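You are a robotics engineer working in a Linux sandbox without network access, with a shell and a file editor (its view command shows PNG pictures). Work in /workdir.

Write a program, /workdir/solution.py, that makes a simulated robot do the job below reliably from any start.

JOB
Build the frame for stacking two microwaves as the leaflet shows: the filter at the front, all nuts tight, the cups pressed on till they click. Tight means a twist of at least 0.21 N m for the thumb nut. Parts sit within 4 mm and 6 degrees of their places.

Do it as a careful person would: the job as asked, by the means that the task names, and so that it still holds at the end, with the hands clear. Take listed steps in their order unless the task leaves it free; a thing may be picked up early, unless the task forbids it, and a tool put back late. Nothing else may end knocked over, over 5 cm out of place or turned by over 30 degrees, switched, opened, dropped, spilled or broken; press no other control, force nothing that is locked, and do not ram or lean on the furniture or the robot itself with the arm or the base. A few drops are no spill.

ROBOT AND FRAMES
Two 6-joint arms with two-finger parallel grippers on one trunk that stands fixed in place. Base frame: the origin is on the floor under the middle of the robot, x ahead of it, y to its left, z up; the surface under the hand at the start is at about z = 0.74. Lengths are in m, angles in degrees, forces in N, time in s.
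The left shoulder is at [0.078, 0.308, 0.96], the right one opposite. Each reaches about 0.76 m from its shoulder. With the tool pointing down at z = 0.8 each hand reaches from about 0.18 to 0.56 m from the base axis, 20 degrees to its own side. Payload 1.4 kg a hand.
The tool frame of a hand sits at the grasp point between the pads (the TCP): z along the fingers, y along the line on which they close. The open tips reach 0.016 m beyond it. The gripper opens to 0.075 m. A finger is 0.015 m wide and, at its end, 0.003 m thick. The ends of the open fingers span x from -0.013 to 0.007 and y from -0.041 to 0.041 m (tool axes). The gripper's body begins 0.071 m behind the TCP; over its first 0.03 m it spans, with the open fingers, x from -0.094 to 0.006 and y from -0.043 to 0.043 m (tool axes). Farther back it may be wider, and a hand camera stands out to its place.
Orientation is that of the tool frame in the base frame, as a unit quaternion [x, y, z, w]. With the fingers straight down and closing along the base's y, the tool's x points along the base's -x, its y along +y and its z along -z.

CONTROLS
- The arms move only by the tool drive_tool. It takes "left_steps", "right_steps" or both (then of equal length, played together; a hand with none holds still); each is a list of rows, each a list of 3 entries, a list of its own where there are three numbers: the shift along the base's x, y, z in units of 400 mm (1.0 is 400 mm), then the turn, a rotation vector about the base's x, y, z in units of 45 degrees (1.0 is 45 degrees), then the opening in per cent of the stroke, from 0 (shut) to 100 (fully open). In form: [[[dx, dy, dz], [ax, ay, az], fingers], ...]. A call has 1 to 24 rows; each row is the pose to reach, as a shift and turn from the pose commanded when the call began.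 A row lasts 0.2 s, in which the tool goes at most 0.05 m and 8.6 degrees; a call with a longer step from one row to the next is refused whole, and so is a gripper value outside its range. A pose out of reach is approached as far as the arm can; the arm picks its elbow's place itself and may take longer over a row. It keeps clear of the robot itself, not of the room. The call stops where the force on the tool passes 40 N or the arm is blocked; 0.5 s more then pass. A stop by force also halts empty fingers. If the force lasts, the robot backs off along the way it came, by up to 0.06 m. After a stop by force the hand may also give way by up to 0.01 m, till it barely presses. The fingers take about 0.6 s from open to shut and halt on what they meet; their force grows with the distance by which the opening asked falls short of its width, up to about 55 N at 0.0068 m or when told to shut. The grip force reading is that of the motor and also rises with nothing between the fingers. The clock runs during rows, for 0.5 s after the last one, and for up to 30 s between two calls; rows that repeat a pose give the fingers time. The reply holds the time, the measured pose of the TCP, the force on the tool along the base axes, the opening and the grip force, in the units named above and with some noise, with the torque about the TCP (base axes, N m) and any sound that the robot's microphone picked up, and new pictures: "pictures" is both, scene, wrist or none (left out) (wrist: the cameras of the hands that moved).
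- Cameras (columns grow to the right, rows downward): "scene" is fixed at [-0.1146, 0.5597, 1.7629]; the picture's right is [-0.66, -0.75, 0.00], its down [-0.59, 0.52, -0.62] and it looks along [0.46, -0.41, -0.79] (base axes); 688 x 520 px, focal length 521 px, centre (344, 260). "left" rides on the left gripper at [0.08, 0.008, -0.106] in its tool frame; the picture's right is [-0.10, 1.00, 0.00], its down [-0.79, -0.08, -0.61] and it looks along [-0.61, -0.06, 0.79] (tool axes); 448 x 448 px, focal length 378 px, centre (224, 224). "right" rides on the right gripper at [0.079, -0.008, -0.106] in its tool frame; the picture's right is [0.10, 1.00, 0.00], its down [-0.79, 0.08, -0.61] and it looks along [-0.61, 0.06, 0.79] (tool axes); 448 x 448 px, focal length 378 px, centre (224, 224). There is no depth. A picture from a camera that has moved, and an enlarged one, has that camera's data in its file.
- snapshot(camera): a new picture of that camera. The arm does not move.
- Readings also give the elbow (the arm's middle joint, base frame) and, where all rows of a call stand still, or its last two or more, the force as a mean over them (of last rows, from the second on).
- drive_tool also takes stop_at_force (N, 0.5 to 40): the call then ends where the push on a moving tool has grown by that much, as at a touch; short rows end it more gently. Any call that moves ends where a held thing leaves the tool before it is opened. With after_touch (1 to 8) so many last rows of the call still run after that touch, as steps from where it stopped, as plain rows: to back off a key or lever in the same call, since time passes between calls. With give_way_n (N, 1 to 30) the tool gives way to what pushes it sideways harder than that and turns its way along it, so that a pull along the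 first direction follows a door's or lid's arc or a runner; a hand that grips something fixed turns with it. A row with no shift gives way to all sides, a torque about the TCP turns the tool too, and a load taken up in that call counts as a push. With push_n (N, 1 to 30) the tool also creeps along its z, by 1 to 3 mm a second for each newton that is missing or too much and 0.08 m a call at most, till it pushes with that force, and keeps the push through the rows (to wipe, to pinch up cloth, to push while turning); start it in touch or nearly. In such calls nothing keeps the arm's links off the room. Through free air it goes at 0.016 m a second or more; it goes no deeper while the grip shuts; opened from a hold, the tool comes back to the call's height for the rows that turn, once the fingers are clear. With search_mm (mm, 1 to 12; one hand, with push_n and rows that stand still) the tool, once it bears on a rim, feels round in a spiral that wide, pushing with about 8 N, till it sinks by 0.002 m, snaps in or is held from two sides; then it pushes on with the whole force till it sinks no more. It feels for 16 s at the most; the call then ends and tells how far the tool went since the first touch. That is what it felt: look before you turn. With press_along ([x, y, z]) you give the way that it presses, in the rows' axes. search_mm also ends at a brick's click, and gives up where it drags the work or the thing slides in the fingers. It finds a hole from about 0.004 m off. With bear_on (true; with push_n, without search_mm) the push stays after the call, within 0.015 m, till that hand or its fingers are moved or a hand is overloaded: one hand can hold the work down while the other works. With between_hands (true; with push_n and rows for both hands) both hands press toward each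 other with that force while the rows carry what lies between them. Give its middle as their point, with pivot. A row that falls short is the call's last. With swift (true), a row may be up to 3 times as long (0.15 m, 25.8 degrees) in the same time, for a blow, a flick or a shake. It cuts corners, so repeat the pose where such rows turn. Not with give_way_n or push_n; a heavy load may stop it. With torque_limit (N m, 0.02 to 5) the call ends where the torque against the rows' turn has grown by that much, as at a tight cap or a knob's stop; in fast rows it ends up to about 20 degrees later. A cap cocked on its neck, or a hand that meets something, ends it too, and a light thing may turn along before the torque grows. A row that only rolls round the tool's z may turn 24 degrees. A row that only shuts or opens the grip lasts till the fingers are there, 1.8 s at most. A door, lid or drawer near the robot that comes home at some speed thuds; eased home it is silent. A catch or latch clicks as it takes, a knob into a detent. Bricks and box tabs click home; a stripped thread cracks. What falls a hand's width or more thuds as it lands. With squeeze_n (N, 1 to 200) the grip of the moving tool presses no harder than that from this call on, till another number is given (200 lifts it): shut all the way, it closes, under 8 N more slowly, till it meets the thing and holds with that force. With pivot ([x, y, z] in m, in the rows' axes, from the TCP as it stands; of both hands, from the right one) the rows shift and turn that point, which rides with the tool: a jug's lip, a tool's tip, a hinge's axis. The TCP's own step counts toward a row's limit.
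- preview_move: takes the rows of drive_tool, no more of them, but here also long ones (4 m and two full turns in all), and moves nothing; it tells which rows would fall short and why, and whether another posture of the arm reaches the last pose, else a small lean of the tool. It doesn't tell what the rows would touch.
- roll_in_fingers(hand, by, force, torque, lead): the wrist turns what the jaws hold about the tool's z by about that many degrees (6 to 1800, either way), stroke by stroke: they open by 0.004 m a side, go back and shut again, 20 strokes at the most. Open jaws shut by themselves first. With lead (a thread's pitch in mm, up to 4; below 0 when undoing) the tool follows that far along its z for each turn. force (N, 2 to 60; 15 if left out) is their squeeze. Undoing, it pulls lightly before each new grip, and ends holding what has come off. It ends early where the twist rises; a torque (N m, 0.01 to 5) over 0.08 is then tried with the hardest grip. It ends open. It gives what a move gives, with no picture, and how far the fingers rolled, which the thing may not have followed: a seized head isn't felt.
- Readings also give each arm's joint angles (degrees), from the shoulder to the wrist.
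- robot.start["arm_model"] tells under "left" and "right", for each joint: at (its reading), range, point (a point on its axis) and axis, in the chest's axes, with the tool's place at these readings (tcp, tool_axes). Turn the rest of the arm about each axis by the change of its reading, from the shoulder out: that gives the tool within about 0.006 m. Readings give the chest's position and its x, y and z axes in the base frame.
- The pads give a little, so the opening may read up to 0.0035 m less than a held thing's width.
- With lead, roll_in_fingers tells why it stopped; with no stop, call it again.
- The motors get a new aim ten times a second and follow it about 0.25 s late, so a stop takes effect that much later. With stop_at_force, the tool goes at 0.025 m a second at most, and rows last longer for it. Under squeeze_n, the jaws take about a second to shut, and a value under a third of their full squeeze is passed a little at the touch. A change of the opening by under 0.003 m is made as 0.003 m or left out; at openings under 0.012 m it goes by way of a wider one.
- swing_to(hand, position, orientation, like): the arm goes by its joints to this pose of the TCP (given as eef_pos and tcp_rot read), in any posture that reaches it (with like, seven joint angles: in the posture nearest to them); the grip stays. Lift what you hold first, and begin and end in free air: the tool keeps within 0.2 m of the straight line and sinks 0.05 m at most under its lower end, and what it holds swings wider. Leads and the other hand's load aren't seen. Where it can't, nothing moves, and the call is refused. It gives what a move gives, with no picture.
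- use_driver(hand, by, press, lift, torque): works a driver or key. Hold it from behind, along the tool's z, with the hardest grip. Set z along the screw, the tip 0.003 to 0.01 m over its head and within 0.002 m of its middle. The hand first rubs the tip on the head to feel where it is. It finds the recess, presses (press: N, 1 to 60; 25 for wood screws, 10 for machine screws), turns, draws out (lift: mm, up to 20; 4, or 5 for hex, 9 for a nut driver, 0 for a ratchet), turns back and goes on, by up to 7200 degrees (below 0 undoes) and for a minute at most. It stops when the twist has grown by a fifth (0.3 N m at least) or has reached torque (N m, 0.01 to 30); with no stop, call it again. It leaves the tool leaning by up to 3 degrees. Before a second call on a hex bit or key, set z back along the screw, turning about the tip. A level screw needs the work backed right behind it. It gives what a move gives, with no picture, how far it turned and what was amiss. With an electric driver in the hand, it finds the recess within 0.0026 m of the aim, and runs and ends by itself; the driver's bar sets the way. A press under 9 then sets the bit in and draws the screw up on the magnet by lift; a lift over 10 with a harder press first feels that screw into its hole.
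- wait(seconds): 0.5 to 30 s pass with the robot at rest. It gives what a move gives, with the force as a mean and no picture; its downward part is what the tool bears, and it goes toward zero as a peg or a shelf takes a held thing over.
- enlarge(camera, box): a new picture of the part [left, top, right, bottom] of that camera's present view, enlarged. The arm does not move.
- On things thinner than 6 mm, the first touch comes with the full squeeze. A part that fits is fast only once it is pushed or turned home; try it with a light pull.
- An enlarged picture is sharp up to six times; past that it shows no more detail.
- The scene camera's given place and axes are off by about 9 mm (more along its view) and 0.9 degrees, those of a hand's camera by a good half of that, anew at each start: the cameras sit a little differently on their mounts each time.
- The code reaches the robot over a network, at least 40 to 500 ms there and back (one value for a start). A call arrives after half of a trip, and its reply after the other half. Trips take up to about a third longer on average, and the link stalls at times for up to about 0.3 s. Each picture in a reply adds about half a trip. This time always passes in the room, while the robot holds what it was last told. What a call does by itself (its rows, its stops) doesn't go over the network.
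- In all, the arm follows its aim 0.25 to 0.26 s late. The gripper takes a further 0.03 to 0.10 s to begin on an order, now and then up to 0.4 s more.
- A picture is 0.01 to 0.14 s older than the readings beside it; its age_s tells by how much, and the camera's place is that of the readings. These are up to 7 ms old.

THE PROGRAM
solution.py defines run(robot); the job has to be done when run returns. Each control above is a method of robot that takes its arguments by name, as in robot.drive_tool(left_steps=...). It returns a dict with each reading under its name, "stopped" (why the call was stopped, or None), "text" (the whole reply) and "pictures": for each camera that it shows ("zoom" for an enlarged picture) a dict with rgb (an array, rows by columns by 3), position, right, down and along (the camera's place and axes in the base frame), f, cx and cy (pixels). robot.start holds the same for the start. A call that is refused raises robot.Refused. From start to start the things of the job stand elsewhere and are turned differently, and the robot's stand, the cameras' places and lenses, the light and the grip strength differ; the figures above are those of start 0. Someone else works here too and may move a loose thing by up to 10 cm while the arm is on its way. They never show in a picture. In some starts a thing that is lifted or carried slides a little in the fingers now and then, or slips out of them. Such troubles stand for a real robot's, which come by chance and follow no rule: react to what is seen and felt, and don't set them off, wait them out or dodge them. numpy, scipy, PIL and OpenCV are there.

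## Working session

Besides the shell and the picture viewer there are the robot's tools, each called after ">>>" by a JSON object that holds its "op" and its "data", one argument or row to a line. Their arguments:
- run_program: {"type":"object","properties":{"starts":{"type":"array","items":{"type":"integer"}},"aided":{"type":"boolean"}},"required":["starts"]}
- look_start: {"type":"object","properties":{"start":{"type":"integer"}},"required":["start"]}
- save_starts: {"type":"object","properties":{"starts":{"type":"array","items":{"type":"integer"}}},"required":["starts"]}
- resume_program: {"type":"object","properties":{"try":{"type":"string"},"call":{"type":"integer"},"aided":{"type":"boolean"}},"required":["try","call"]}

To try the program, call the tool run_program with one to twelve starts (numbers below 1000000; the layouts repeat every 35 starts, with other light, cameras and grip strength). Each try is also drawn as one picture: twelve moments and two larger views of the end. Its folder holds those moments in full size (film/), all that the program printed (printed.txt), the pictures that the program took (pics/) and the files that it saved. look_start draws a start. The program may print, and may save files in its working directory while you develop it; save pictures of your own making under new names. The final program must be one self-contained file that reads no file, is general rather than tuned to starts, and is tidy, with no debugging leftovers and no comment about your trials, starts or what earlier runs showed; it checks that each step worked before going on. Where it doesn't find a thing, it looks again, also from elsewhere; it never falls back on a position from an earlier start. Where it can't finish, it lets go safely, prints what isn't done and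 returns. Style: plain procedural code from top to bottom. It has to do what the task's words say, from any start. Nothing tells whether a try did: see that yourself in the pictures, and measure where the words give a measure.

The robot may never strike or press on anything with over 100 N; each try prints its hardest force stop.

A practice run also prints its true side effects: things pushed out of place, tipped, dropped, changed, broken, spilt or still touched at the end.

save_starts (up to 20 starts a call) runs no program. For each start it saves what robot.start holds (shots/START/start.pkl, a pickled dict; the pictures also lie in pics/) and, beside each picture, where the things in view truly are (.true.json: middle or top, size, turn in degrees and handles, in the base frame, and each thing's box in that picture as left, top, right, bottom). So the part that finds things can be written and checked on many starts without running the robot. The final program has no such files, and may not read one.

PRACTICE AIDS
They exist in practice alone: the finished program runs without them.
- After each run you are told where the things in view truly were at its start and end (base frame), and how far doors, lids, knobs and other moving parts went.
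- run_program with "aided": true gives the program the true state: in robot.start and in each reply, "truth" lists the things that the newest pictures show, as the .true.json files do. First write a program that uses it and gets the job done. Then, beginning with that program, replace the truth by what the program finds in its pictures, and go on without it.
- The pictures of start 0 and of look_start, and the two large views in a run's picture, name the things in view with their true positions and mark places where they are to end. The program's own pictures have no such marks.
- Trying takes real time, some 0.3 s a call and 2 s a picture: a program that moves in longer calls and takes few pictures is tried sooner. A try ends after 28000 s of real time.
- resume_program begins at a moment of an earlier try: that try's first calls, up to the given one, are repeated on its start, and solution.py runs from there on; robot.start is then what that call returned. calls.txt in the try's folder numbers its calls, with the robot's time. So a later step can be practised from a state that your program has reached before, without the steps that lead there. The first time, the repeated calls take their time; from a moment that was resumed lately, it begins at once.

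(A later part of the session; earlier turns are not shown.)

```bash
cd /workdir && cat src/30_filter.py src/50_motion.py
```

```text
# ---------------------------------------------------------------- the filter

SIZE = 228
BODY = {}    # name: kind, parent, pose in the parent's frame, columns in the filter
ARM = {}     # hand: readings, command, error terms, what it holds
FILTER = {}  # covariance, free columns
ARM_TERMS = np.r_[[0.0] * 6, 0.045, 0.1, 0.3, 0.9, 0.16, -0.1, [0.0] * 6]
ARM_TERMS_SPREAD = np.r_[[2.5] * 6, 0.03, 0.06, 0.25, 0.4, 0.08, 0.08, [0.04] * 6]
POSTURE = ('q', 'rounding', 'swung')
WANDER = np.array([0.03, 0.03, 0.04, 0.05, 0.05, 0.07])


def put_body(name, kind, parent, pose, cov):
    """Enters a body, or enters it anew, knowing nothing of it but this."""
    columns = BODY[name]['columns'] if name in BODY else FILTER['free'].pop()
    BODY[name] = dict(kind=kind, parent=parent, pose=pose, columns=columns)
    FILTER['cov'][columns] = FILTER['cov'][:, columns] = 0
    FILTER['cov'][columns, columns] = cov


def forget(name):
    FILTER['free'].append(BODY.pop(name)['columns'])


def loosen(name, cov):
    columns = BODY[name]['columns']
    FILTER['cov'][columns, columns] += cov


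def weight_of(hand):
    held = ARM[hand]['held']
    return held and (SHAPE[BODY[held]['kind']]['mass'] * ARM[hand]['share'], BODY[held]['pose'][:3, 3])


def error_terms(hand, q):
    """How zero offsets, flex, backlash and wander add to the joint readings."""
    torques, each = weight_torques(hand, q, weight_of(hand)), np.eye(6)
    return np.c_[each, np.diag(torques)[:, 1:5], each[3] * math.tanh(torques[3] / 0.3), each[0] * ARM[hand]['swung'], each]


def joint_errors(hand, q):
    return error_terms(hand, q) @ ARM[hand]['terms']


def true_joints(hand):
    return ARM[hand]['q'] + joint_errors(hand, ARM[hand]['q'])


def true_frames(hand, q):
    return BODY[hand + ' base']['pose'] @ arm_frames(hand, q)


def locate(name):
    """A body's or hand's pose in the room, and its twist's derivative by the filter's state."""
    if name is None:
        return np.eye(4), np.zeros((6, SIZE))
    if name in SIDE:
        arm = ARM[name]
        terms = error_terms(name, arm['q'])
        frames = true_frames(name, arm['q'] + terms @ arm['terms'])
        slope = locate(name + ' base')[1]
        slope[:, arm['columns']] = joint_twists(name, frames) @ terms * DEG
        return frames[6] @ arm['rounding'], slope
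    pose, slope = locate(BODY[name]['parent'])
    pose = pose @ BODY[name]['pose']
    slope[:, BODY[name]['columns']] = adjoint(pose)
    return pose, slope


def where(name):
    if name is None or name in SIDE:
        return locate(name)[0]
    return where(BODY[name]['parent']) @ BODY[name]['pose']


def relative(name, frame):
    """A body's pose in another's frame, with the derivative of its twist in its own axes."""
    pose, slope = locate(name)
    base, base_slope = locate(frame)
    return inverse(base) @ pose, adjoint(inverse(pose)) @ (slope - base_slope)


def doubt(name, frame):
    slope = relative(name, frame)[1]
    return slope @ FILTER['cov'] @ slope.T


def correct(change):
    for body in BODY.values():
        body['pose'] = body['pose'] @ twist(change[body['columns']])
    for arm in ARM.values():
        arm['terms'] = arm['terms'] + change[arm['columns']]


def fuse(name, frame, measured, information, pull=0.0):
    """Takes in a measured pose of one body in another's frame."""
    pose, slope = relative(name, frame)
    cross = FILTER['cov'] @ slope.T
    gain = cross @ np.linalg.inv(np.eye(6) + 1.002 * information @ slope @ cross)
    cov = FILTER['cov'] - gain @ information @ cross.T
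    FILTER['cov'] = (cov + cov.T) / 2
    correct(gain @ (pull + information @ untwist(inverse(pose) @ measured)))


def adjust(prior, sightings):
    """Solves for the state from a prior (covariance, poses, arm terms) and all plate sightings at once."""
    cov, poses, terms = prior
    now = {hand: {key: arm[key] for key in POSTURE} for hand, arm in ARM.items()}
    for _ in range(3):
        normal, gradient, back = np.zeros((SIZE, SIZE)), np.zeros(SIZE), np.zeros(SIZE)
        for name, pose in poses.items():
            back[BODY[name]['columns']] = untwist(inverse(BODY[name]['pose']) @ pose)
        for hand, arm in ARM.items():
            back[arm['columns']] = terms[hand] - arm['terms']
        for hand, posture, fit in sightings:
            ARM[hand].update(posture)
            pose, slope = relative('plate', hand + ' camera')
            wander = slope[:, ARM[hand]['columns']][:, -6:] * WANDER
            slope[:, ARM[hand]['columns']][:, -6:] = 0
            blur = np.linalg.inv(np.eye(6) + fit['information'] @ wander @ wander.T)
            normal += slope.T @ blur @ fit['information'] @ slope
            gradient += slope.T @ blur @ (fit['pull'] + fit['information'] @ untwist(inverse(pose) @ fit['pose']))
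        blend = np.linalg.inv(np.eye(SIZE) + cov @ normal)
        correct(blend @ (cov @ gradient + back))
    FILTER['cov'] = (blend @ cov + cov @ blend.T) / 2
    for hand, posture in now.items():
        ARM[hand].update(posture)


def assume(name, frame, pose, cov):
    """Takes in that a body has about this pose in another's frame."""
    fuse(name, frame, pose, np.linalg.inv(cov))


def attach(name, parent):
    """Lets a body ride with another from now on."""
    pose, slope = relative(name, parent)
    step = np.eye(SIZE)
    step[BODY[name]['columns']] = slope
    FILTER['cov'] = step @ FILTER['cov'] @ step.T
    BODY[name].update(parent=parent, pose=pose)


def take_readings(reply):
    """Notes where the arms are; their wander is forgotten as the joints move on."""
    for hand, arm in ARM.items():
        q = np.array(reply[hand + '_joint angles'], float)[[0, 1, 3, 4, 5, 6]]
        read = shift(*reply[hand + '_eef_pos'])
        read[:3, :3] = Rotation.from_quat(reply[hand + '_tcp_rot']).as_matrix()
        travel = q - arm.get('q', q)
        keep = np.exp(-np.linalg.norm(travel) / 40 - 0.05 * (np.abs(travel).max() > 0.15))
        wander = slice(arm['columns'].stop - 6, arm['columns'].stop)
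        FILTER['cov'][wander] *= keep
        FILTER['cov'][:, wander] *= keep
        FILTER['cov'][wander, wander] += np.diag(WANDER ** 2 * (1 - keep ** 2))
        arm['terms'][-6:] *= keep
        arm.update(q=q, read=read, rounding=inverse(arm_frames(hand, q)[6]) @ read,
                   swung=float(np.clip(arm['swung'] + travel[0] / 0.14, -1, 1)),
                   opening=reply[hand + '_opening'], squeeze=reply[hand + '_gripper_force'],
                   force=np.array(reply[hand + '_contact_force'], float), twist=reply[hand + '_wrist_torque'][2])


def camera_pose(picture):
    pose = shift(*picture['position'])
    axes = np.array([picture['right'], picture['down'], picture['along']], float).T
    pose[:3, :3] = Rotation.from_matrix(axes).as_matrix()
    return pose


def start_filter(start):
    for table in (BODY, ARM, FILTER):
        table.clear()
    count = len(ARM_TERMS)
    FILTER.update(cov=np.zeros((SIZE, SIZE)), free=[slice(i - 6, i) for i in range(SIZE, 2 * count, -6)])
    for hand, columns in zip(SIDE, (slice(0, count), slice(count, 2 * count))):
        FILTER['cov'][columns, columns] = np.diag(ARM_TERMS_SPREAD ** 2)
        ARM[hand] = dict(columns=columns, terms=ARM_TERMS.copy(), held=None, share=1.0, swung=0.0, grip=100.0)
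        foot = shift(0.06, 0.3 * SIDE[hand], 0.96)
        to_foot = adjoint(foot)
        put_body(hand + ' base', None, None, foot @ turn(1, -0.9) @ inverse(foot),
                 to_foot @ spread(3, 3, 5, 0.5, 0.4, 0.3) @ to_foot.T)
    take_readings(start)
    for hand, arm in ARM.items():
        mount = inverse(arm['read']) @ camera_pose(start['pictures'][hand])
        put_body(hand + ' camera', None, hand, mount, spread(3, 3, 7, 0.6, 0.6, 0.6))
        arm.update(command=arm['read'], mount=mount, synced=False, lag=FRICTION.copy(), way=np.zeros(6))


# ---------------------------------------------------------------- moving the arms

FRICTION = np.outer((-1, 1), (0.3, 0.6, 0.5, 0.35, 0.35, 0.3))  # by how much each joint trails, either way
STIFFNESS = np.array([80, 80, 80, 10, 10, 10]) * DEG
LEVER = np.array([0.5, 0.5, 0.4, 0.28, 0.22, 0.15]) * DEG


class Setback(Exception):
    """A step did not work out."""


def call(robot, control, **arguments):
    reply = getattr(robot, control)(**arguments)
    if 'left_eef_pos' in reply:
        take_readings(reply)
    dbg_call(control, arguments, reply)  #dbg
    return reply


def snapshot(robot, camera):
    """A picture with fresh readings, taken at rest."""
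    call(robot, 'wait', seconds=0.5)
    return make_view(call(robot, 'snapshot', camera=camera)['pictures'][camera], camera + ' camera')


def enlarged(robot, view, point, radius):
    """A new, sharper picture of the part of a view that lies within a radius of a point of the room."""
    seen = moved(inverse(where(view['camera'])), point)
    half = int(np.clip(radius * view['f'] / max(seen[2], MM), 40, view['size'].min() / 2))
    left, top = (int(value) for value in np.clip(project(view, seen) - half, 0, view['size'] - 2 * half))
    reply = call(robot, 'enlarge', camera=view['camera'].split()[0], box=[left, top, left + 2 * half, top + 2 * half])
    return make_view(reply['pictures']['zoom'], view['camera'])


def send(robot, poses, hold=0, **options):
    """Plays commanded tool poses, given for one hand or both, with each hand's present grip."""
    poses = {hand: list(path) + [path[-1]] * hold for hand, path in poses.items()}
    for first in range(0, len(next(iter(poses.values()))), 24):
        steps = {}
        for hand, path in poses.items():
            arm, before = ARM[hand], ARM[hand]['command']
            steps[hand + '_steps'] = [[((pose[:3, 3] - before[:3, 3]) / 0.4).tolist(),
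                                       (untwist(pose @ inverse(before))[3:] / (45 * DEG)).tolist(), arm['grip']]
                                      for pose in path[first:first + 24]]
            arm['command'] = path[first:first + 24][-1]
        reply = call(robot, 'drive_tool', pictures='none', **steps, **options)
        if reply['stopped'] or 'out of reach' in reply['text'] or 'push_n' in options:
            for hand in poses:
                ARM[hand].update(command=ARM[hand]['read'], synced=False)
            break
    return reply


def synchronise(robot, hand):
    """Makes the commanded pose known again after a stop; the tool must be in free air."""
    arm = ARM[hand]
    if not arm['synced']:
        pose = arm['command']
        call(robot, 'swing_to', hand=hand, position=pose[:3, 3].tolist(),
             orientation=Rotation.from_matrix(pose[:3, :3]).as_quat().tolist())
        arm['synced'] = True


def solve(hand, tool):
    """True joint angles for a tool pose in the room, or None."""
    return arm_joints(hand, inverse(BODY[hand + ' base']['pose']) @ tool)


def as_read(hand, q):
    return q - joint_errors(hand, q - ARM[hand]['terms'][:6])


def joint_room(hand, q):
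    """Degrees left to the nearest joint limit."""
    if q is None:
        return -99.0
    q = q - ARM[hand]['terms'][:6]
    return min((q - LOW).min(), (HIGH - q).min())


def fixtures(hand, ignore=(), floor=0.04):
    """The solids that a hand must keep clear of; the floor stands for all that may lie on the table unseen."""
    solids = [placed(TABLE_SOLID, shift(z=floor)), placed(LEAFLET_SOLID, where('plate'))] + ROBOT_SOLIDS
    for name in things():
        if name not in ignore and BODY[name]['parent'] != hand:
            solids += body_solids(name)
    return solids


def obstacles(hand):
    return bundle(fixtures(hand) + arm_solids(OTHER[hand]))


def tool_balls(opening, load=None):
    """Balls that fill the gripper, and the load (kind, pose in the tool frame) if there is one."""
    finger = FINGER_BALLS + (0, opening / 2, 0, 0)
    racks = [(x, s * (opening / 2 + 0.015), -0.066, 0.012) for x in (-0.085, -0.05, -0.012) for s in (1, -1)]
    balls = [finger, finger * (1, -1, 1, 1), racks, TOOL_BALLS]
    if load:
        own = SHAPE[load[0]]['balls']
        balls.append(np.c_[moved(load[1], own[:, :3]), own[:, 3]])
    return np.vstack(balls)


def load_of(hand):
    held = ARM[hand]['held']
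    return held and (BODY[held]['kind'], BODY[held]['pose'])


def gap(scene, centres, radii):
    planes, starts = scene
    depths = np.maximum.reduceat(planes[:, :3] @ centres.T + planes[:, 3:], starts, axis=0)
    return (depths.min(axis=0) - radii).min()


def clearance(hand, q, scene, balls):
    frames = true_frames(hand, q)
    parts = [(frames[6], balls), (frames[2], LINK_BALLS[2]), (frames[3], LINK_BALLS[3])]
    return gap(scene, np.vstack([moved(frame, own[:, :3]) for frame, own in parts]),
               np.concatenate([own[:, 3] for _, own in parts]))


def travel(a, b):
    """Roughly how far some part of the arm goes between two postures, in metres."""
    return np.linalg.norm((b - a) * LEVER)


def plan(hand, goal, margin=0.025):
    """Postures by way of which the arm gets to the goal with room to spare, or None."""
    scene, balls = obstacles(hand), tool_balls(ARM[hand]['opening'], load_of(hand))
    start = true_joints(hand)
    ends = [(q, clearance(hand, q, scene, balls) - MM) for q in (start, goal)]

    def free(a, b):
        for share in RANDOM.permutation(np.linspace(0, 1, int(travel(a, b) / 0.015) + 2)):
            q = a + (b - a) * share
            if clearance(hand, q, scene, balls) < min([margin] + [room + 0.1 * travel(q, end) for end, room in ends]):
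                return False
        return True

    if free(start, goal):
        return [goal]
    for scatter in (6, 12, 20, 35):
        ways = []
        for _ in range(60):
            offset = (RANDOM.normal(size=6) * (0.5, 0.7, 0.7, 1, 0.5, 0.5) - (0, 0.7, 0.3, 0, 0, 0)) * scatter
            shares = RANDOM.uniform(0, 1, 1) if RANDOM.random() < 0.4 else RANDOM.uniform(0, 0.2, 2) * (1, -1) + (0, 1)
            ways.append([start] + [np.clip(start + (goal - start) * share + offset, LOW + 5, HIGH - 5)
                                   for share in shares] + [goal])
        for way in sorted(ways, key=lambda way: sum(map(travel, way[:-1], way[1:]))):
            if all(map(free, way[:-1], way[1:])):
                return way[1:]
    return None


def rows_to(hand, before, after, pace):
    """Commanded poses from one commanded posture to another, at a share of the top speed."""
    count = 1
    while True:
        poses = [arm_frames(hand, before + (after - before) * i / count)[6] for i in range(count + 1)]
        worst = max(max(np.linalg.norm(a[:3, 3] - b[:3, 3]) / 0.048, angle_between(a, b) / 8.3)
                    for a, b in zip(poses[:-1], poses[1:])) / pace
        if worst <= 1:
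            return poses[1:]
        count = int(math.ceil(count * worst))


def sag(hand, q):
    """What has to be added to the joints' commands to bear the load."""
    return (weight_torques(hand, q) - weight_torques(hand, q, weight_of(hand))) / STIFFNESS


def commands(hand, postures, pace):
    """Commanded poses that lead the arm through true postures, ahead of it by what its joints trail."""
    arm = ARM[hand]
    postures = [as_read(hand, q) for q in [solve(hand, where(hand))] + postures]
    before, poses = arm_joints(hand, arm['command']), []
    ahead, turned = before - postures[0] - sag(hand, postures[0]), postures[0]
    for q in postures[1:]:
        moving = np.abs(q - turned) * LEVER > 0.15 * MM
        arm['way'] = np.where(moving, np.sign(q - turned), arm['way'] * (len(poses) > 0))
        ahead = np.where(moving, arm['lag'][(arm['way'] > 0) * 1, range(6)], ahead)
        turned = np.where(moving, q, turned)
        after = np.clip(q + ahead + sag(hand, q), LOW, HIGH)
        poses += rows_to(hand, before, after, pace)
        before = after
    return poses


def go(robot, hand, q):
    way, load = plan(hand, q), load_of(hand)
    if way:
        synchronise(robot, hand)
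        send(robot, {hand: commands(hand, way, 0.4 if load and load[0] not in COLOUR else 1.0)}, 1)
    return bool(way)


def line(hand, goal, step):
    """True postures along the straight way to a tool pose."""
    start = where(hand)
    count = int(max(np.linalg.norm(goal[:3, 3] - start[:3, 3]), angle_between(start, goal) * 0.004) / step) + 1
    postures = [solve(hand, between(start, goal, (i + 1) / count)) for i in range(count)]
    if min(joint_room(hand, q) for q in postures) < -2:
        raise Setback('a pose is out of reach')
    return postures


def glide(robot, hand, goal, step=0.02, hold=1, **options):
    return send(robot, {hand: commands(hand, line(hand, goal, step), 1.0)}, hold, **options)


def miss(hand, goal, points):
    """How far some points of the tool are from where the goal has them."""
    return moved(where(hand), points) - moved(goal, points)


def nudge(robot, hand, steps, hold=1, **options):
    """Moves the command by some shifts, each counted from where it is now."""
    return send(robot, {hand: [shift(*step) @ ARM[hand]['command'] for step in steps]}, hold, **options)


def hover(robot, hand, goal, points, near, tries=6):
    """Brings some points of the tool over their goals, coming down anew each time so that friction acts alike."""
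    arm = ARM[hand]
    centre = moved(goal, np.mean(points, axis=0))
    for _ in range(tries):
        off = miss(hand, goal, points)
        dbg_hover(hand, goal, off)  #dbg
        if np.linalg.norm(off * (1, 1, 0.3), axis=1).max() < near and angle_between(where(hand), goal) < 1.5:
            return True
        error = untwist(shift(*-centre) @ where(hand) @ inverse(goal) @ shift(*centre))
        gain = 0.9 if np.abs(off).max() > 5 * MM else np.array([0.65, 0.65, 0.45, 0.5, 0.5, 0.5])
        aim = shift(*centre) @ twist(-gain * error) @ shift(*-centre) @ arm['command']
        heights = (10, 15, 15, 12, 9, 6, 4, 2, 0)
        send(robot, {hand: [between(arm['command'], shift(z=0.005) @ aim, 0.5)] + [shift(z=z * MM) @ aim for z in heights]}, 1)
    return False


def press(robot, hand, point, force, pace=0.3):
    """Sets the joints' commands off their readings so that a point of the tool bears on something with a force."""
    arm = ARM[hand]
    frames = true_frames(hand, true_joints(hand))
    torques = np.r_[force, np.cross(moved(frames[6], point), force)] @ joint_twists(hand, frames)
    before = arm_joints(hand, arm['command'])
    after = np.clip(arm_joints(hand, arm['read']) + torques / STIFFNESS + sag(hand, arm['q']), LOW, HIGH)
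    return send(robot, {hand: rows_to(hand, before, after, min(pace, travel(before, after) * 8 + 0.01))}, 1)


def relax(robot, hand):
    """Takes the push out of an arm that touches something."""
    press(robot, hand, (0, 0, 0), np.zeros(3))


def set_grip(robot, hand, opening, hold=3, **options):
    ARM[hand]['grip'] = float(np.clip(opening / 0.075 * 100, 0, 100))
    return send(robot, {hand: [ARM[hand]['command']]}, hold, **options)


def viewing_pose(hand, target, distance, attitude):
    """The tool pose with this attitude that shows the target above the fingers in the picture."""
    ray = np.array([0, -0.2, 1]) / math.hypot(0.2, 1)
    offset = moved(attitude @ BODY[hand + ' camera']['pose'], ray * distance)
    return shift(*(np.array(target) - offset)) @ attitude


def look(robot, hand, target, distance, yaw, tilt, side=0.0, name=None):
    """A picture of a point, from the reachable place with a clear view that is most like the one asked for."""
    scene, balls = obstacles(hand), tool_balls(ARM[hand]['opening'], load_of(hand))
    screens = ROBOT_SOLIDS + arm_solids(OTHER[hand]) + [
        planes for other in things() if other not in (name, ARM[hand]['held']) for planes in body_solids(other)]
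    changes = block(range(-120, 121, 15), range(-48, 49, 8), (0, -0.15, 0.15, 0.3, 0.6, 1.0))
    for more_yaw, more_tilt, farther in changes[np.argsort(np.sum((changes / (30, 12, 0.15)) ** 2, axis=1))]:
        tool = viewing_pose(hand, target, distance * (1 + farther), pointing(yaw + more_yaw, tilt + more_tilt, side))
        q = solve(hand, tool)
        if joint_room(hand, q) < 4 or clearance(hand, q, scene, balls) < 0.025:
            continue
        eye = (tool @ BODY[hand + ' camera']['pose'])[:3, 3]
        if not hidden(eye, np.array([target], float), screens, 0.025)[0] and go(robot, hand, q):
            return snapshot(robot, hand)
    return None
```

```bash
cd /workdir && cat src/40_vision.py src/60_survey.py
```

```text
# ---------------------------------------------------------------- fitting edges to pictures

def opponent(rgb):
    red, green, blue = np.moveaxis(rgb.astype(np.float32), 2, 0)
    return np.dstack([(red + green + blue) / 3, (red - blue) * 0.6, (red + blue - 2 * green) * 0.35])


def make_view(picture, camera):
    """Edges are found in the picture's tones, but placed in linear light, where blur does not shift them."""
    rgb = picture['rgb']
    return dict(camera=camera, rgb=rgb, f=picture['f'], centre=np.array([picture['cx'], picture['cy']]),
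                size=np.array(rgb.shape[1::-1]), tones=opponent(rgb), light=opponent(((rgb + 14.0) / 269) ** 2.4))


def project(view, points):
    """Pixels of points given in the camera's frame."""
    return points[..., :2] / np.maximum(points[..., 2:], MM) * view['f'] + view['centre']


def in_picture(view, points, border=4):
    pixels = project(view, points)
    return (points[..., 2] > 0.02) & np.all((pixels > border) & (pixels < view['size'] - border), axis=-1)


def hidden(eye, points, solids, slack=0.0):
    """Which points have a solid between them and the eye, more than the slack before them."""
    planes, starts = bundle(solids)
    near = planes[:, :3] @ eye + planes[:, 3]
    far = points @ planes[:, :3].T + planes[:, 3]
    cut = near / (near - far + 1e-12)
    enter = np.maximum.reduceat(np.where(near > 0, np.where(far > 0, 2, cut), -1), starts, axis=1)
    leave = np.minimum.reduceat(np.where((near <= 0) & (far > 0), cut, 1), starts, axis=1)
    before = 1 - slack / np.linalg.norm(points - eye, axis=1, keepdims=True)
    return np.any((enter > 0) & (enter < np.minimum(leave, before)), axis=1)


def in_sight(view, points, name=None):
    """Which points of the room nothing known hides from the camera, the named body apart."""
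    eye = where(view['camera'])[:3, 3]
    columns = BODY[view['camera']]['columns']
    grow = MM + math.sqrt(FILTER['cov'][columns, columns][0, 0])
    robot = ROBOT_SOLIDS + arm_solids('left', grow) + arm_solids('right', grow)
    seen = ~hidden(eye, points, robot)
    others = [planes for other in things() if other != name for planes in body_solids(other)]
    return seen & ~hidden(eye, points, others, 4 * MM) if others else seen


def squashing(name):
    """How the fingers deform a body: a held cup goes oval."""
    body = BODY[name]
    if body['kind'] != 'cup' or body['parent'] not in SIDE:
        return np.eye(4)
    narrow = min(1.0, ARM[body['parent']]['opening'] / 0.039)
    axes = turn(2, math.atan2(-body['pose'][1, 0], body['pose'][1, 1]) / DEG)
    return axes @ np.diag([1 + 0.2 * (1 - narrow), narrow, 1, 1]) @ axes.T


def edge_samples(view, name, pose, spacing):
    """Visible points on a body's edges, with tangents and edge numbers; pose is in the camera's frame."""
    form, squash = SHAPE[BODY[name]['kind']], squashing(name)
    pose = pose @ squash
    eye = np.linalg.inv(pose)[:3, 3]
    points, tangents, groups = [form['points']], [form['tangents']], [form['groups']]
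    for number, (x, y, low, high, radius) in enumerate(form['rounds']):
        distance = math.hypot(eye[0] - x, eye[1] - y)
        heights = np.arange(low + 0.5 * MM, high, 0.7 * MM)
        for side in (0, 1) if distance > radius * 1.2 else ():
            angle = math.atan2(eye[1] - y, eye[0] - x) + (2 * side - 1) * math.acos(radius / distance)
            points.append(block([x + radius * math.cos(angle)], [y + radius * math.sin(angle)], heights))
            tangents.append(np.tile((0, 0, 1.0), (len(heights), 1)))
            groups.append(np.full(len(heights), 500 + 2 * number + side))
    points, tangents, groups = np.vstack(points), np.vstack(tangents), np.concatenate(groups)
    keep = np.flatnonzero(in_picture(view, moved(pose, points)))
    if len(keep) > 1:
        steps = np.linalg.norm(np.diff(project(view, moved(pose, points[keep])), axis=0), axis=1)
        walked = np.cumsum(np.where(np.diff(keep) == 1, np.minimum(steps, spacing), 0))
        keep = keep[1:][np.diff(walked // spacing, prepend=0) > 0]
    keep = keep[~hidden(eye, points[keep], [placed(planes, np.eye(4), -0.3 * MM) for planes in form['solids']])]
    keep = keep[in_sight(view, moved(where(view['camera']) @ pose, points[keep]), name)]
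    return moved(squash, points[keep]), moved(squash, tangents[keep]), groups[keep]


def edge_geometry(view, pose, points, tangents):
    """Pixels, their edge normals, and how the pixels move along those with the body's twist and scale."""
    seen = moved(pose, points)
    pixels = project(view, seen)
    along = project(view, moved(pose, points + tangents * 1e-4)) - pixels
    normals = np.c_[along[:, 1], -along[:, 0]] / (np.linalg.norm(along, axis=1, keepdims=True) + 1e-12)
    rate = np.c_[normals, -np.sum(normals * seen[:, :2], axis=1) / seen[:, 2]] * view['f'] / seen[:, 2:]
    rate = rate @ pose[:3, :3]
    return pixels, normals, np.c_[rate, np.cross(points, rate), np.sum(rate * points, axis=1)]


def nearest_edges(view, pixels, normals, reach):
    """How far along each normal the picture's edge lies, and how strong it is."""
    offsets = np.arange(-reach - 3, reach + 4)
    along = np.c_[-normals[:, 1], normals[:, 0]]
    grid = (pixels[:, None, None] - 0.5 + normals[:, None, None] * offsets[:, None]
            + along[:, None, None] * np.array([-1.5, -0.5, 0.5, 1.5])[:, None, None])
    grid = grid.reshape(len(pixels), -1, 2).astype(np.float32)
    strips = cv2.remap(view['light'], grid, None, cv2.INTER_LINEAR, borderMode=cv2.BORDER_REPLICATE)
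    strips = strips.reshape(len(pixels), 4, len(offsets), 3).mean(axis=1)
    slopes = np.linalg.norm(gaussian_filter1d(strips, 0.8, axis=1, order=1), axis=2)
    before, middle, after = slopes[:, 2:-4], slopes[:, 3:-3], slopes[:, 4:-2]
    peaks = middle * (middle >= before) * (middle >= after) * 112 / strips[:, 3:-3, 0] ** 0.583
    best = np.argmax(peaks / (peaks + 4) * np.exp(-0.5 * (offsets[3:-3] / (0.7 * reach)) ** 2), axis=1)
    a, b, c = (values[np.arange(len(best)), best] for values in (before, middle, after))
    fine = np.clip(0.5 * (a - c) / np.minimum(a - 2 * b + c, -1e-6), -0.6, 0.6)
    return best - reach + fine, peaks[np.arange(len(best)), best]


def edge_map(view):
    """For twelve directions of the normal and each pixel, the nearest edge pixel of that direction."""
    if 'edges' not in view:
        smooth = cv2.GaussianBlur(view['tones'], (0, 0), 1.0)
        dx, dy = cv2.Sobel(smooth, cv2.CV_32F, 1, 0), cv2.Sobel(smooth, cv2.CV_32F, 0, 1)
        edges = cv2.Canny(dx.astype(np.int16), dy.astype(np.int16), 12, 22, L2gradient=True) > 0
        angle = np.arctan2(2 * (dx * dy).sum(axis=2), (dx * dx - dy * dy).sum(axis=2)) / 2 / math.pi * 12
        maps = []
        for direction in range(12):
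            own = edges & (np.abs((angle - direction + 6) % 12 - 6) < 1.1)
            labels = cv2.distanceTransformWithLabels(np.uint8(~own), cv2.DIST_L2, 3, labelType=cv2.DIST_LABEL_PIXEL)[1]
            maps.append(np.float32(np.vstack([(-999, -999), np.argwhere(own)[:, ::-1] + 0.5]))[labels])
        view.update(edges=np.array(maps), contours=np.uint8(edges))
    return view['edges']


def search_edges(view, name, pose, cov):
    """A few good poses within a covariance of this one: many random starts are drawn to the nearest edges."""
    points, tangents, groups = edge_samples(view, name, pose, 4)
    if len(points) < 12:
        return []
    pick = np.argsort(RANDOM.random(len(points)) * np.sqrt(np.bincount(groups)[groups]))[:120]
    points = points[pick]
    _, normals, rates = edge_geometry(view, pose, points, tangents[pick])
    rates = rates[:, :6]
    width = math.sqrt(np.trace(rates.T @ rates @ cov) / len(points))
    if width < 0.7:
        return []
    direction = np.round(np.arctan2(normals[:, 1], normals[:, 0]) / math.pi * 12).astype(int) % 12
    outer = (rates[:, :, None] * rates[:, None, :]).reshape(-1, 36)
    prior = np.linalg.inv(cov)
    count = int(np.clip(60 * width, 80, 1200))
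    twists = RANDOM.normal(size=(count, 6)) @ np.linalg.cholesky(cov).T * 1.2
    scales = 2 * max(width / 2, 1) ** RANDOM.random((count, 1))
    for step in range(13):
        turned = pose[:3, :3] @ Rotation.from_rotvec(twists[:, 3:]).as_matrix()
        seen = points @ turned.transpose(0, 2, 1) + moved(pose, twists[:, :3])[:, None]
        pixels = project(view, seen)
        column, row = np.moveaxis(np.clip(pixels, 0, view['size'] - 1).astype(int), 2, 0)
        gaps = edge_map(view)[direction, row, column] - pixels
        squares = np.sum(gaps ** 2, axis=2)
        scores = np.mean(1 / (1 + squares / (2.5 if step > 7 else 6)), axis=1)
        order = np.argsort(0.003 * np.sum((twists @ prior) * twists, axis=1) - scores)
        if step == 12:
            break
        weights = 0.3 / scales ** 2 / (1 + squares / scales ** 2) ** 2
        normal = (weights @ outer).reshape(-1, 6, 6) + 2 * prior
        gradient = (weights * np.sum(gaps * normals, axis=2)) @ rates - twists @ prior * (step > 3)
        twists = twists + np.linalg.solve(normal, gradient[:, :, None])[:, :, 0]
        scales = np.maximum(scales * 0.7, 1.5)
        if step in (3, 5, 7):
            twists, scales = twists[order[:len(order) // 3 + 8]], scales[order[:len(order) // 3 + 8]]
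    best = []
    for six in twists[order]:
        if all(np.abs(rates @ (six - other)).max() > 2.5 for other in best):
            best.append(six)
    return [pose @ twist(six) for six in best[:3]]


def fit_edges(view, name, pose, expected, cov):
    """Refines a pose in the camera's frame; gives it with the picture's information and its support."""
    prior = np.linalg.inv(cov)
    size = SHAPE[BODY[name]['kind']]['size']
    points, tangents, groups = edge_samples(view, name, pose, 4)
    if len(points) < 12:
        return None
    member = groups[:, None] == np.unique(groups)
    unsure = np.where(np.unique(groups) >= 500, 0.4 * MM, 0.1 * MM)
    for reach, tolerance in ((4, 1.5), (3, 1.0), (2, 0.7)):
        pixels, normals, rates = edge_geometry(view, pose, points, tangents)
        gaps, strength = nearest_edges(view, pixels, normals, reach)
        bias = 0.2 ** 2 + (unsure * view['f'] / np.linalg.norm(moved(pose, points), axis=1).mean()) ** 2
        offset = untwist(inverse(expected) @ pose)
        step = np.zeros(6)
        for _ in range(3):
            left = gaps - rates[:, :6] @ step
            weights = (strength > 1.2) / (0.25 ** 2 + (1.5 / (strength + 1e-3)) ** 2) / (1 + (left / tolerance) ** 2) ** 2
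            table = np.c_[rates, gaps]
            shared = (member * weights[:, None]).T @ table
            normal = (table.T * weights) @ table - (shared.T / (1 / bias + weights @ member)) @ shared
            normal -= np.outer(normal[:, 6], normal[6]) / (normal[6, 6] + (size / (0.3 * MM)) ** 2)
            information, pull = normal[:6, :6], normal[:6, 7] + normal[:6, :6] @ offset
            step = np.linalg.solve(information + prior, pull) - offset
        pose = pose @ twist(step)
    left = gaps - rates[:, :6] @ step
    good = (strength > 1.5) & (np.abs(left) < 0.8 + member @ np.sqrt(bias))
    blur = np.linalg.inv(np.eye(6) + information @ spread(0.08, 0.08, 0.08, *[0.15 * MM / size / DEG] * 3))
    offset = offset + step
    return dict(pose=pose, information=blur @ information, pull=blur @ (pull - information @ offset),
                support=good.mean(), count=len(good),
                surprise=math.sqrt(offset @ prior @ offset),
                dbg=(pixels + normals * gaps[:, None], good, points, groups, left, strength, normals))  #dbg


def match(view, name, guesses=(), around=None):
    """Fits a body where it is expected, or else around each of some guesses at its pose in the room."""
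    camera = where(view['camera'])
    expected = inverse(camera) @ where(name)
    cov = doubt(name, view['camera']) + spread(0.05, 0.05, 0.05, 0.02, 0.02, 0.02)
    starts = []
    for pose in [inverse(camera) @ guess for guess in guesses] or [expected]:
        starts += [pose] + search_edges(view, name, pose, around if guesses else cov)
    fits = [fit_edges(view, name, pose, expected, cov) for pose in starts]
    return max(filter(None, fits), key=lambda fit: fit['support'] - 0.002 * fit['surprise'] ** 2, default=None)


def sight(view, name, guesses=(), around=None, support=0.5):
    """Measures a body in a picture: True if it is found, False if not, None if it is out of view."""
    fit = match(view, name, guesses, around)
    found = fit and bool(fit['support'] >= support and fit['surprise'] < 6)
    dbg_sight(view, name, fit, found)  #dbg
    if found:
        fuse(name, view['camera'], fit['pose'], fit['information'], fit['pull'])
    return found


def colour_mask(view, colour):
    """Where the picture shows a colour, with the holes in coloured things filled."""
    if colour not in view:
        red, green, blue = np.moveaxis(cv2.GaussianBlur(view['rgb'].astype(np.float32), (0, 0), 0.8) + 4, 2, 0)
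        masks = dict(red=(red > 2.1 * green) & (red > 2.1 * blue) & (green < 1.35 * blue) & (red > 50),
                     blue=(blue > 1.45 * red) & (blue > 1.2 * green) & (blue > 24),
                     orange=(red > 0.97 * green) & (green > 1.44 * blue) & (red > 50),
                     black=np.maximum(red, np.maximum(green, blue)) < max(62, 0.48 * np.median(red[:len(red) // 3])))
        mask = cv2.morphologyEx(np.uint8(masks[colour]), cv2.MORPH_CLOSE, np.ones((5, 5), np.uint8))
        if colour != 'black':
            cv2.drawContours(mask, cv2.findContours(mask, cv2.RETR_EXTERNAL, cv2.CHAIN_APPROX_SIMPLE)[0], -1, 1, -1)
        view[colour] = np.float32(mask)
    return view[colour]


def on_level(view, pixels, height):
    """The points of a level plane that some pixels show."""
    camera = where(view['camera'])
    pixels = np.atleast_2d(pixels)
    rays = np.c_[(pixels - view['centre']) / view['f'], np.ones(len(pixels))] @ camera[:3, :3].T
    return camera[:3, 3] + rays * (height - camera[2, 3]) / np.minimum(rays[:, 2:], -1e-3)


# ---------------------------------------------------------------- finding the plate and calibrating

PARK = np.array([-35.0, -15, 95, 75, 90, 0])
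# Point of the plate, distance, yaw, tilt and sideways tilt of the left hand's views of it.
PLATE_VIEWS = [((-0.09, 0.03), 0.36, -50, -10, 0), ((-0.1, 0.17), 0.27, -10, -20, 0), ((-0.1, 0.15), 0.3, -100, -15, 0),
               ((0.1, 0.18), 0.3, -50, 0, 0), ((0.12, 0.2), 0.28, 15, 15, 0), ((0.1, 0.2), 0.3, -10, 0, 25),
               ((-0.09, 0.17), 0.27, 45, -10, 0), ((0.0, 0.15), 0.33, -20, 0, -25), ((-0.1, -0.12), 0.33, -75, 20, 0)]


def park(robot, hand):
    if travel(true_joints(hand), PARK) > 0.05:
        go(robot, hand, PARK)


def label_in(view):
    """The plate's pose in the room as its red label gives it, or None."""
    mask = cv2.morphologyEx(np.uint8(colour_mask(view, 'red')), cv2.MORPH_CLOSE, np.ones((9, 9), np.uint8))
    for contour in cv2.findContours(mask, cv2.RETR_EXTERNAL, cv2.CHAIN_APPROX_NONE)[0]:
        points = on_level(view, contour[:, 0] + 0.5, TABLE + 3 * MM)
        (x, y), (narrow, wide), angle = cv2.minAreaRect(np.float32(points[:, :2]))
        if narrow > wide:
            narrow, wide, angle = wide, narrow, angle + 90
        if 0.03 < narrow < 0.055 and 0.115 < wide < 0.17:
            return shift(x, y, TABLE) @ turn(2, (angle + 90) % 180 - 90) @ shift(0.09)
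    return None


def calibrate(robot):
    """Finds the plate, and the errors of both arms and cameras from views of it."""
    put_body('plate', 'plate', None, shift(0.43, 0, TABLE), spread(80, 80, 0.01, 0.001, 0.001, 10))
    prior = (FILTER['cov'].copy(), {name: body['pose'] for name, body in BODY.items()},
             {hand: arm['terms'].copy() for hand, arm in ARM.items()})
    sightings = []

    def note(hand, fit):
        sightings.append((hand, {key: ARM[hand][key] for key in POSTURE}, fit))
        adjust(prior, sightings)

    for hand, s in SIDE.items():
        park(robot, OTHER[hand])
        for x, y in ((0.34, 0), (0.3, 0.12), (0.3, -0.12), (0.42, 0.1), (0.42, -0.1)):
            target = moved(where('plate'), (-0.09, 0, 0)) if sightings else (x, y, TABLE)
            view = look(robot, hand, target, 0.36, -50 * s, -10)
            pose = view and label_in(view)
            if pose is not None:
                label = adjoint(shift(-0.09))
                note(hand, dict(pose=inverse(where(view['camera'])) @ pose, pull=np.zeros(6),
                                information=np.linalg.inv(label @ spread(4, 4, 15, 30, 30, 2.5) @ label.T)))
                break
        if not sightings:
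            raise Setback('the plate is not to be seen')
        seen = 0
        for number, ((x, y), distance, yaw, tilt, side) in enumerate(PLATE_VIEWS * 2):
            if number:
                view = look(robot, hand, moved(where('plate'), (x, s * y, 0.01)), distance, s * yaw, tilt, s * side)
            fit = view and match(view, 'plate')
            dbg_sight(view, 'plate', fit, fit and fit['support'] > 0.78)  #dbg
            if fit and fit['support'] > 0.78:
                note(hand, fit)
                seen += 1
            if seen >= 7 and number >= len(PLATE_VIEWS) - 1:
                break
        if seen < 4:
            raise Setback('the %s hand cannot make out the plate' % hand)


# ---------------------------------------------------------------- looking over the table

# Point beside the plate, yaw and tilt of the left hand's views of its side of the table.
TABLE_VIEWS = [((-0.2, 0.38), 25, -20), ((-0.2, 0.62), 40, -20), ((0.02, 0.62), 30, -20), ((0.0, 0.4), 80, 0),
               ((0.22, 0.52), 15, -10), ((0.22, 0.28), 0, -10), ((0.22, 0.1), -15, 0), ((-0.22, 0.1), -100, -10)]
# Where to begin the search for a long part: its place beside the plate, and the reach of the search.
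LONG_PARTS = {'rail': (shift(0, 0.32), (0.22, 0.08, 25)), 'short vent': (shift(0, 0.075), (0.08, 0.02, 6)),
              'long vent': (shift(0.23) @ turn(2, 90), (0.2, 0.08, 25)),
              'filter': (shift(-0.22) @ turn(2, 90), (0.2, 0.08, 25))}


def views_of_table(robot, hand, scatter=0.0):
    """Pictures of one side of the table, one after the other, from places that scatter by so much."""
    s = SIDE[hand]
    park(robot, OTHER[hand])
    for (x, y), yaw, tilt in TABLE_VIEWS:
        dx, dy, more_yaw = RANDOM.normal(0, (1, 1, 400)) * scatter
        view = look(robot, hand, moved(where('plate'), (x + dx, s * y + dy, 0)), 0.42, s * yaw + more_yaw, tilt)
        if view:
            review(view)
            yield view


def enter_long(evidence, kind, near, reach, rests):
    """Enters the long part of this kind that the evidence shows near a place; gives its name or None."""
    near = shift(near[0, 3], near[1, 3], TABLE) @ turn(2, math.atan2(near[1, 0], near[0, 0]) / DEG)
    score, pose = max((long_guess(evidence, kind, rest, near, reach) for rest in rests), key=lambda guess: guess[0])
    dbg_log('long', kind, score, None if pose is None else pose[:3, 3])  #dbg
    if score < 0.08:
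        return None
    name = new_name(kind)
    put_body(name, kind, None, pose, spread(6, 3, 3, 2, 0.7, 1))
    return name


def survey(robot):
    """Finds the parts that lie round the plate."""
    evidence = [evidence_in(view) for hand in ('right', 'left') for view in views_of_table(robot, hand)]
    for s in (1, -1):
        place, reach = LONG_PARTS['rail']
        rail = enter_long(evidence, 'rail', where('plate') @ shift(y=s * place[1, 3]), reach, RESTS['rail'][:1])
        if rail:
            place, reach = LONG_PARTS['short vent']
            enter_long(evidence, 'short vent', where(rail) @ shift(y=s * place[1, 3]), reach, PANEL_RESTS[:1])
    for kind in ('long vent', 'filter'):
        place, reach = LONG_PARTS[kind]
        enter_long(evidence, kind, where('plate') @ place, reach, PANEL_RESTS[:1])


def look_from_shoulder(robot, hand, point, distance, name=None, more_yaw=0.0):
    """A picture of a point from the side on which the hand's shoulder lies."""
    x, y = point[0] - 0.06, point[1] - 0.3 * SIDE[hand]
    tilt = float(np.clip((math.hypot(x, y) - 0.5) * 100, -20, 20))
    return look(robot, hand, point, distance, math.atan2(y, x) / DEG + more_yaw, tilt, name=name)


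def search_long(robot, kind, near, reach):
    """Looks for a long part round a place from several sides; gives its name or None."""
    evidence = []
    for hand in SIDE:
        if SIDE[hand] * near[1, 3] > -0.2:
            park(robot, OTHER[hand])
            for along, more_yaw in ((-0.3, -30), (0.3, 30), (0, 0)):
                point = moved(near, (along * SHAPE[kind]['size'], 0, 0))
                view = look_from_shoulder(robot, hand, (*point[:2], TABLE), 0.42, more_yaw=more_yaw)
                if view:
                    evidence.append(evidence_in(view))
    return enter_long(evidence, kind, near, reach, RESTS[kind])
```

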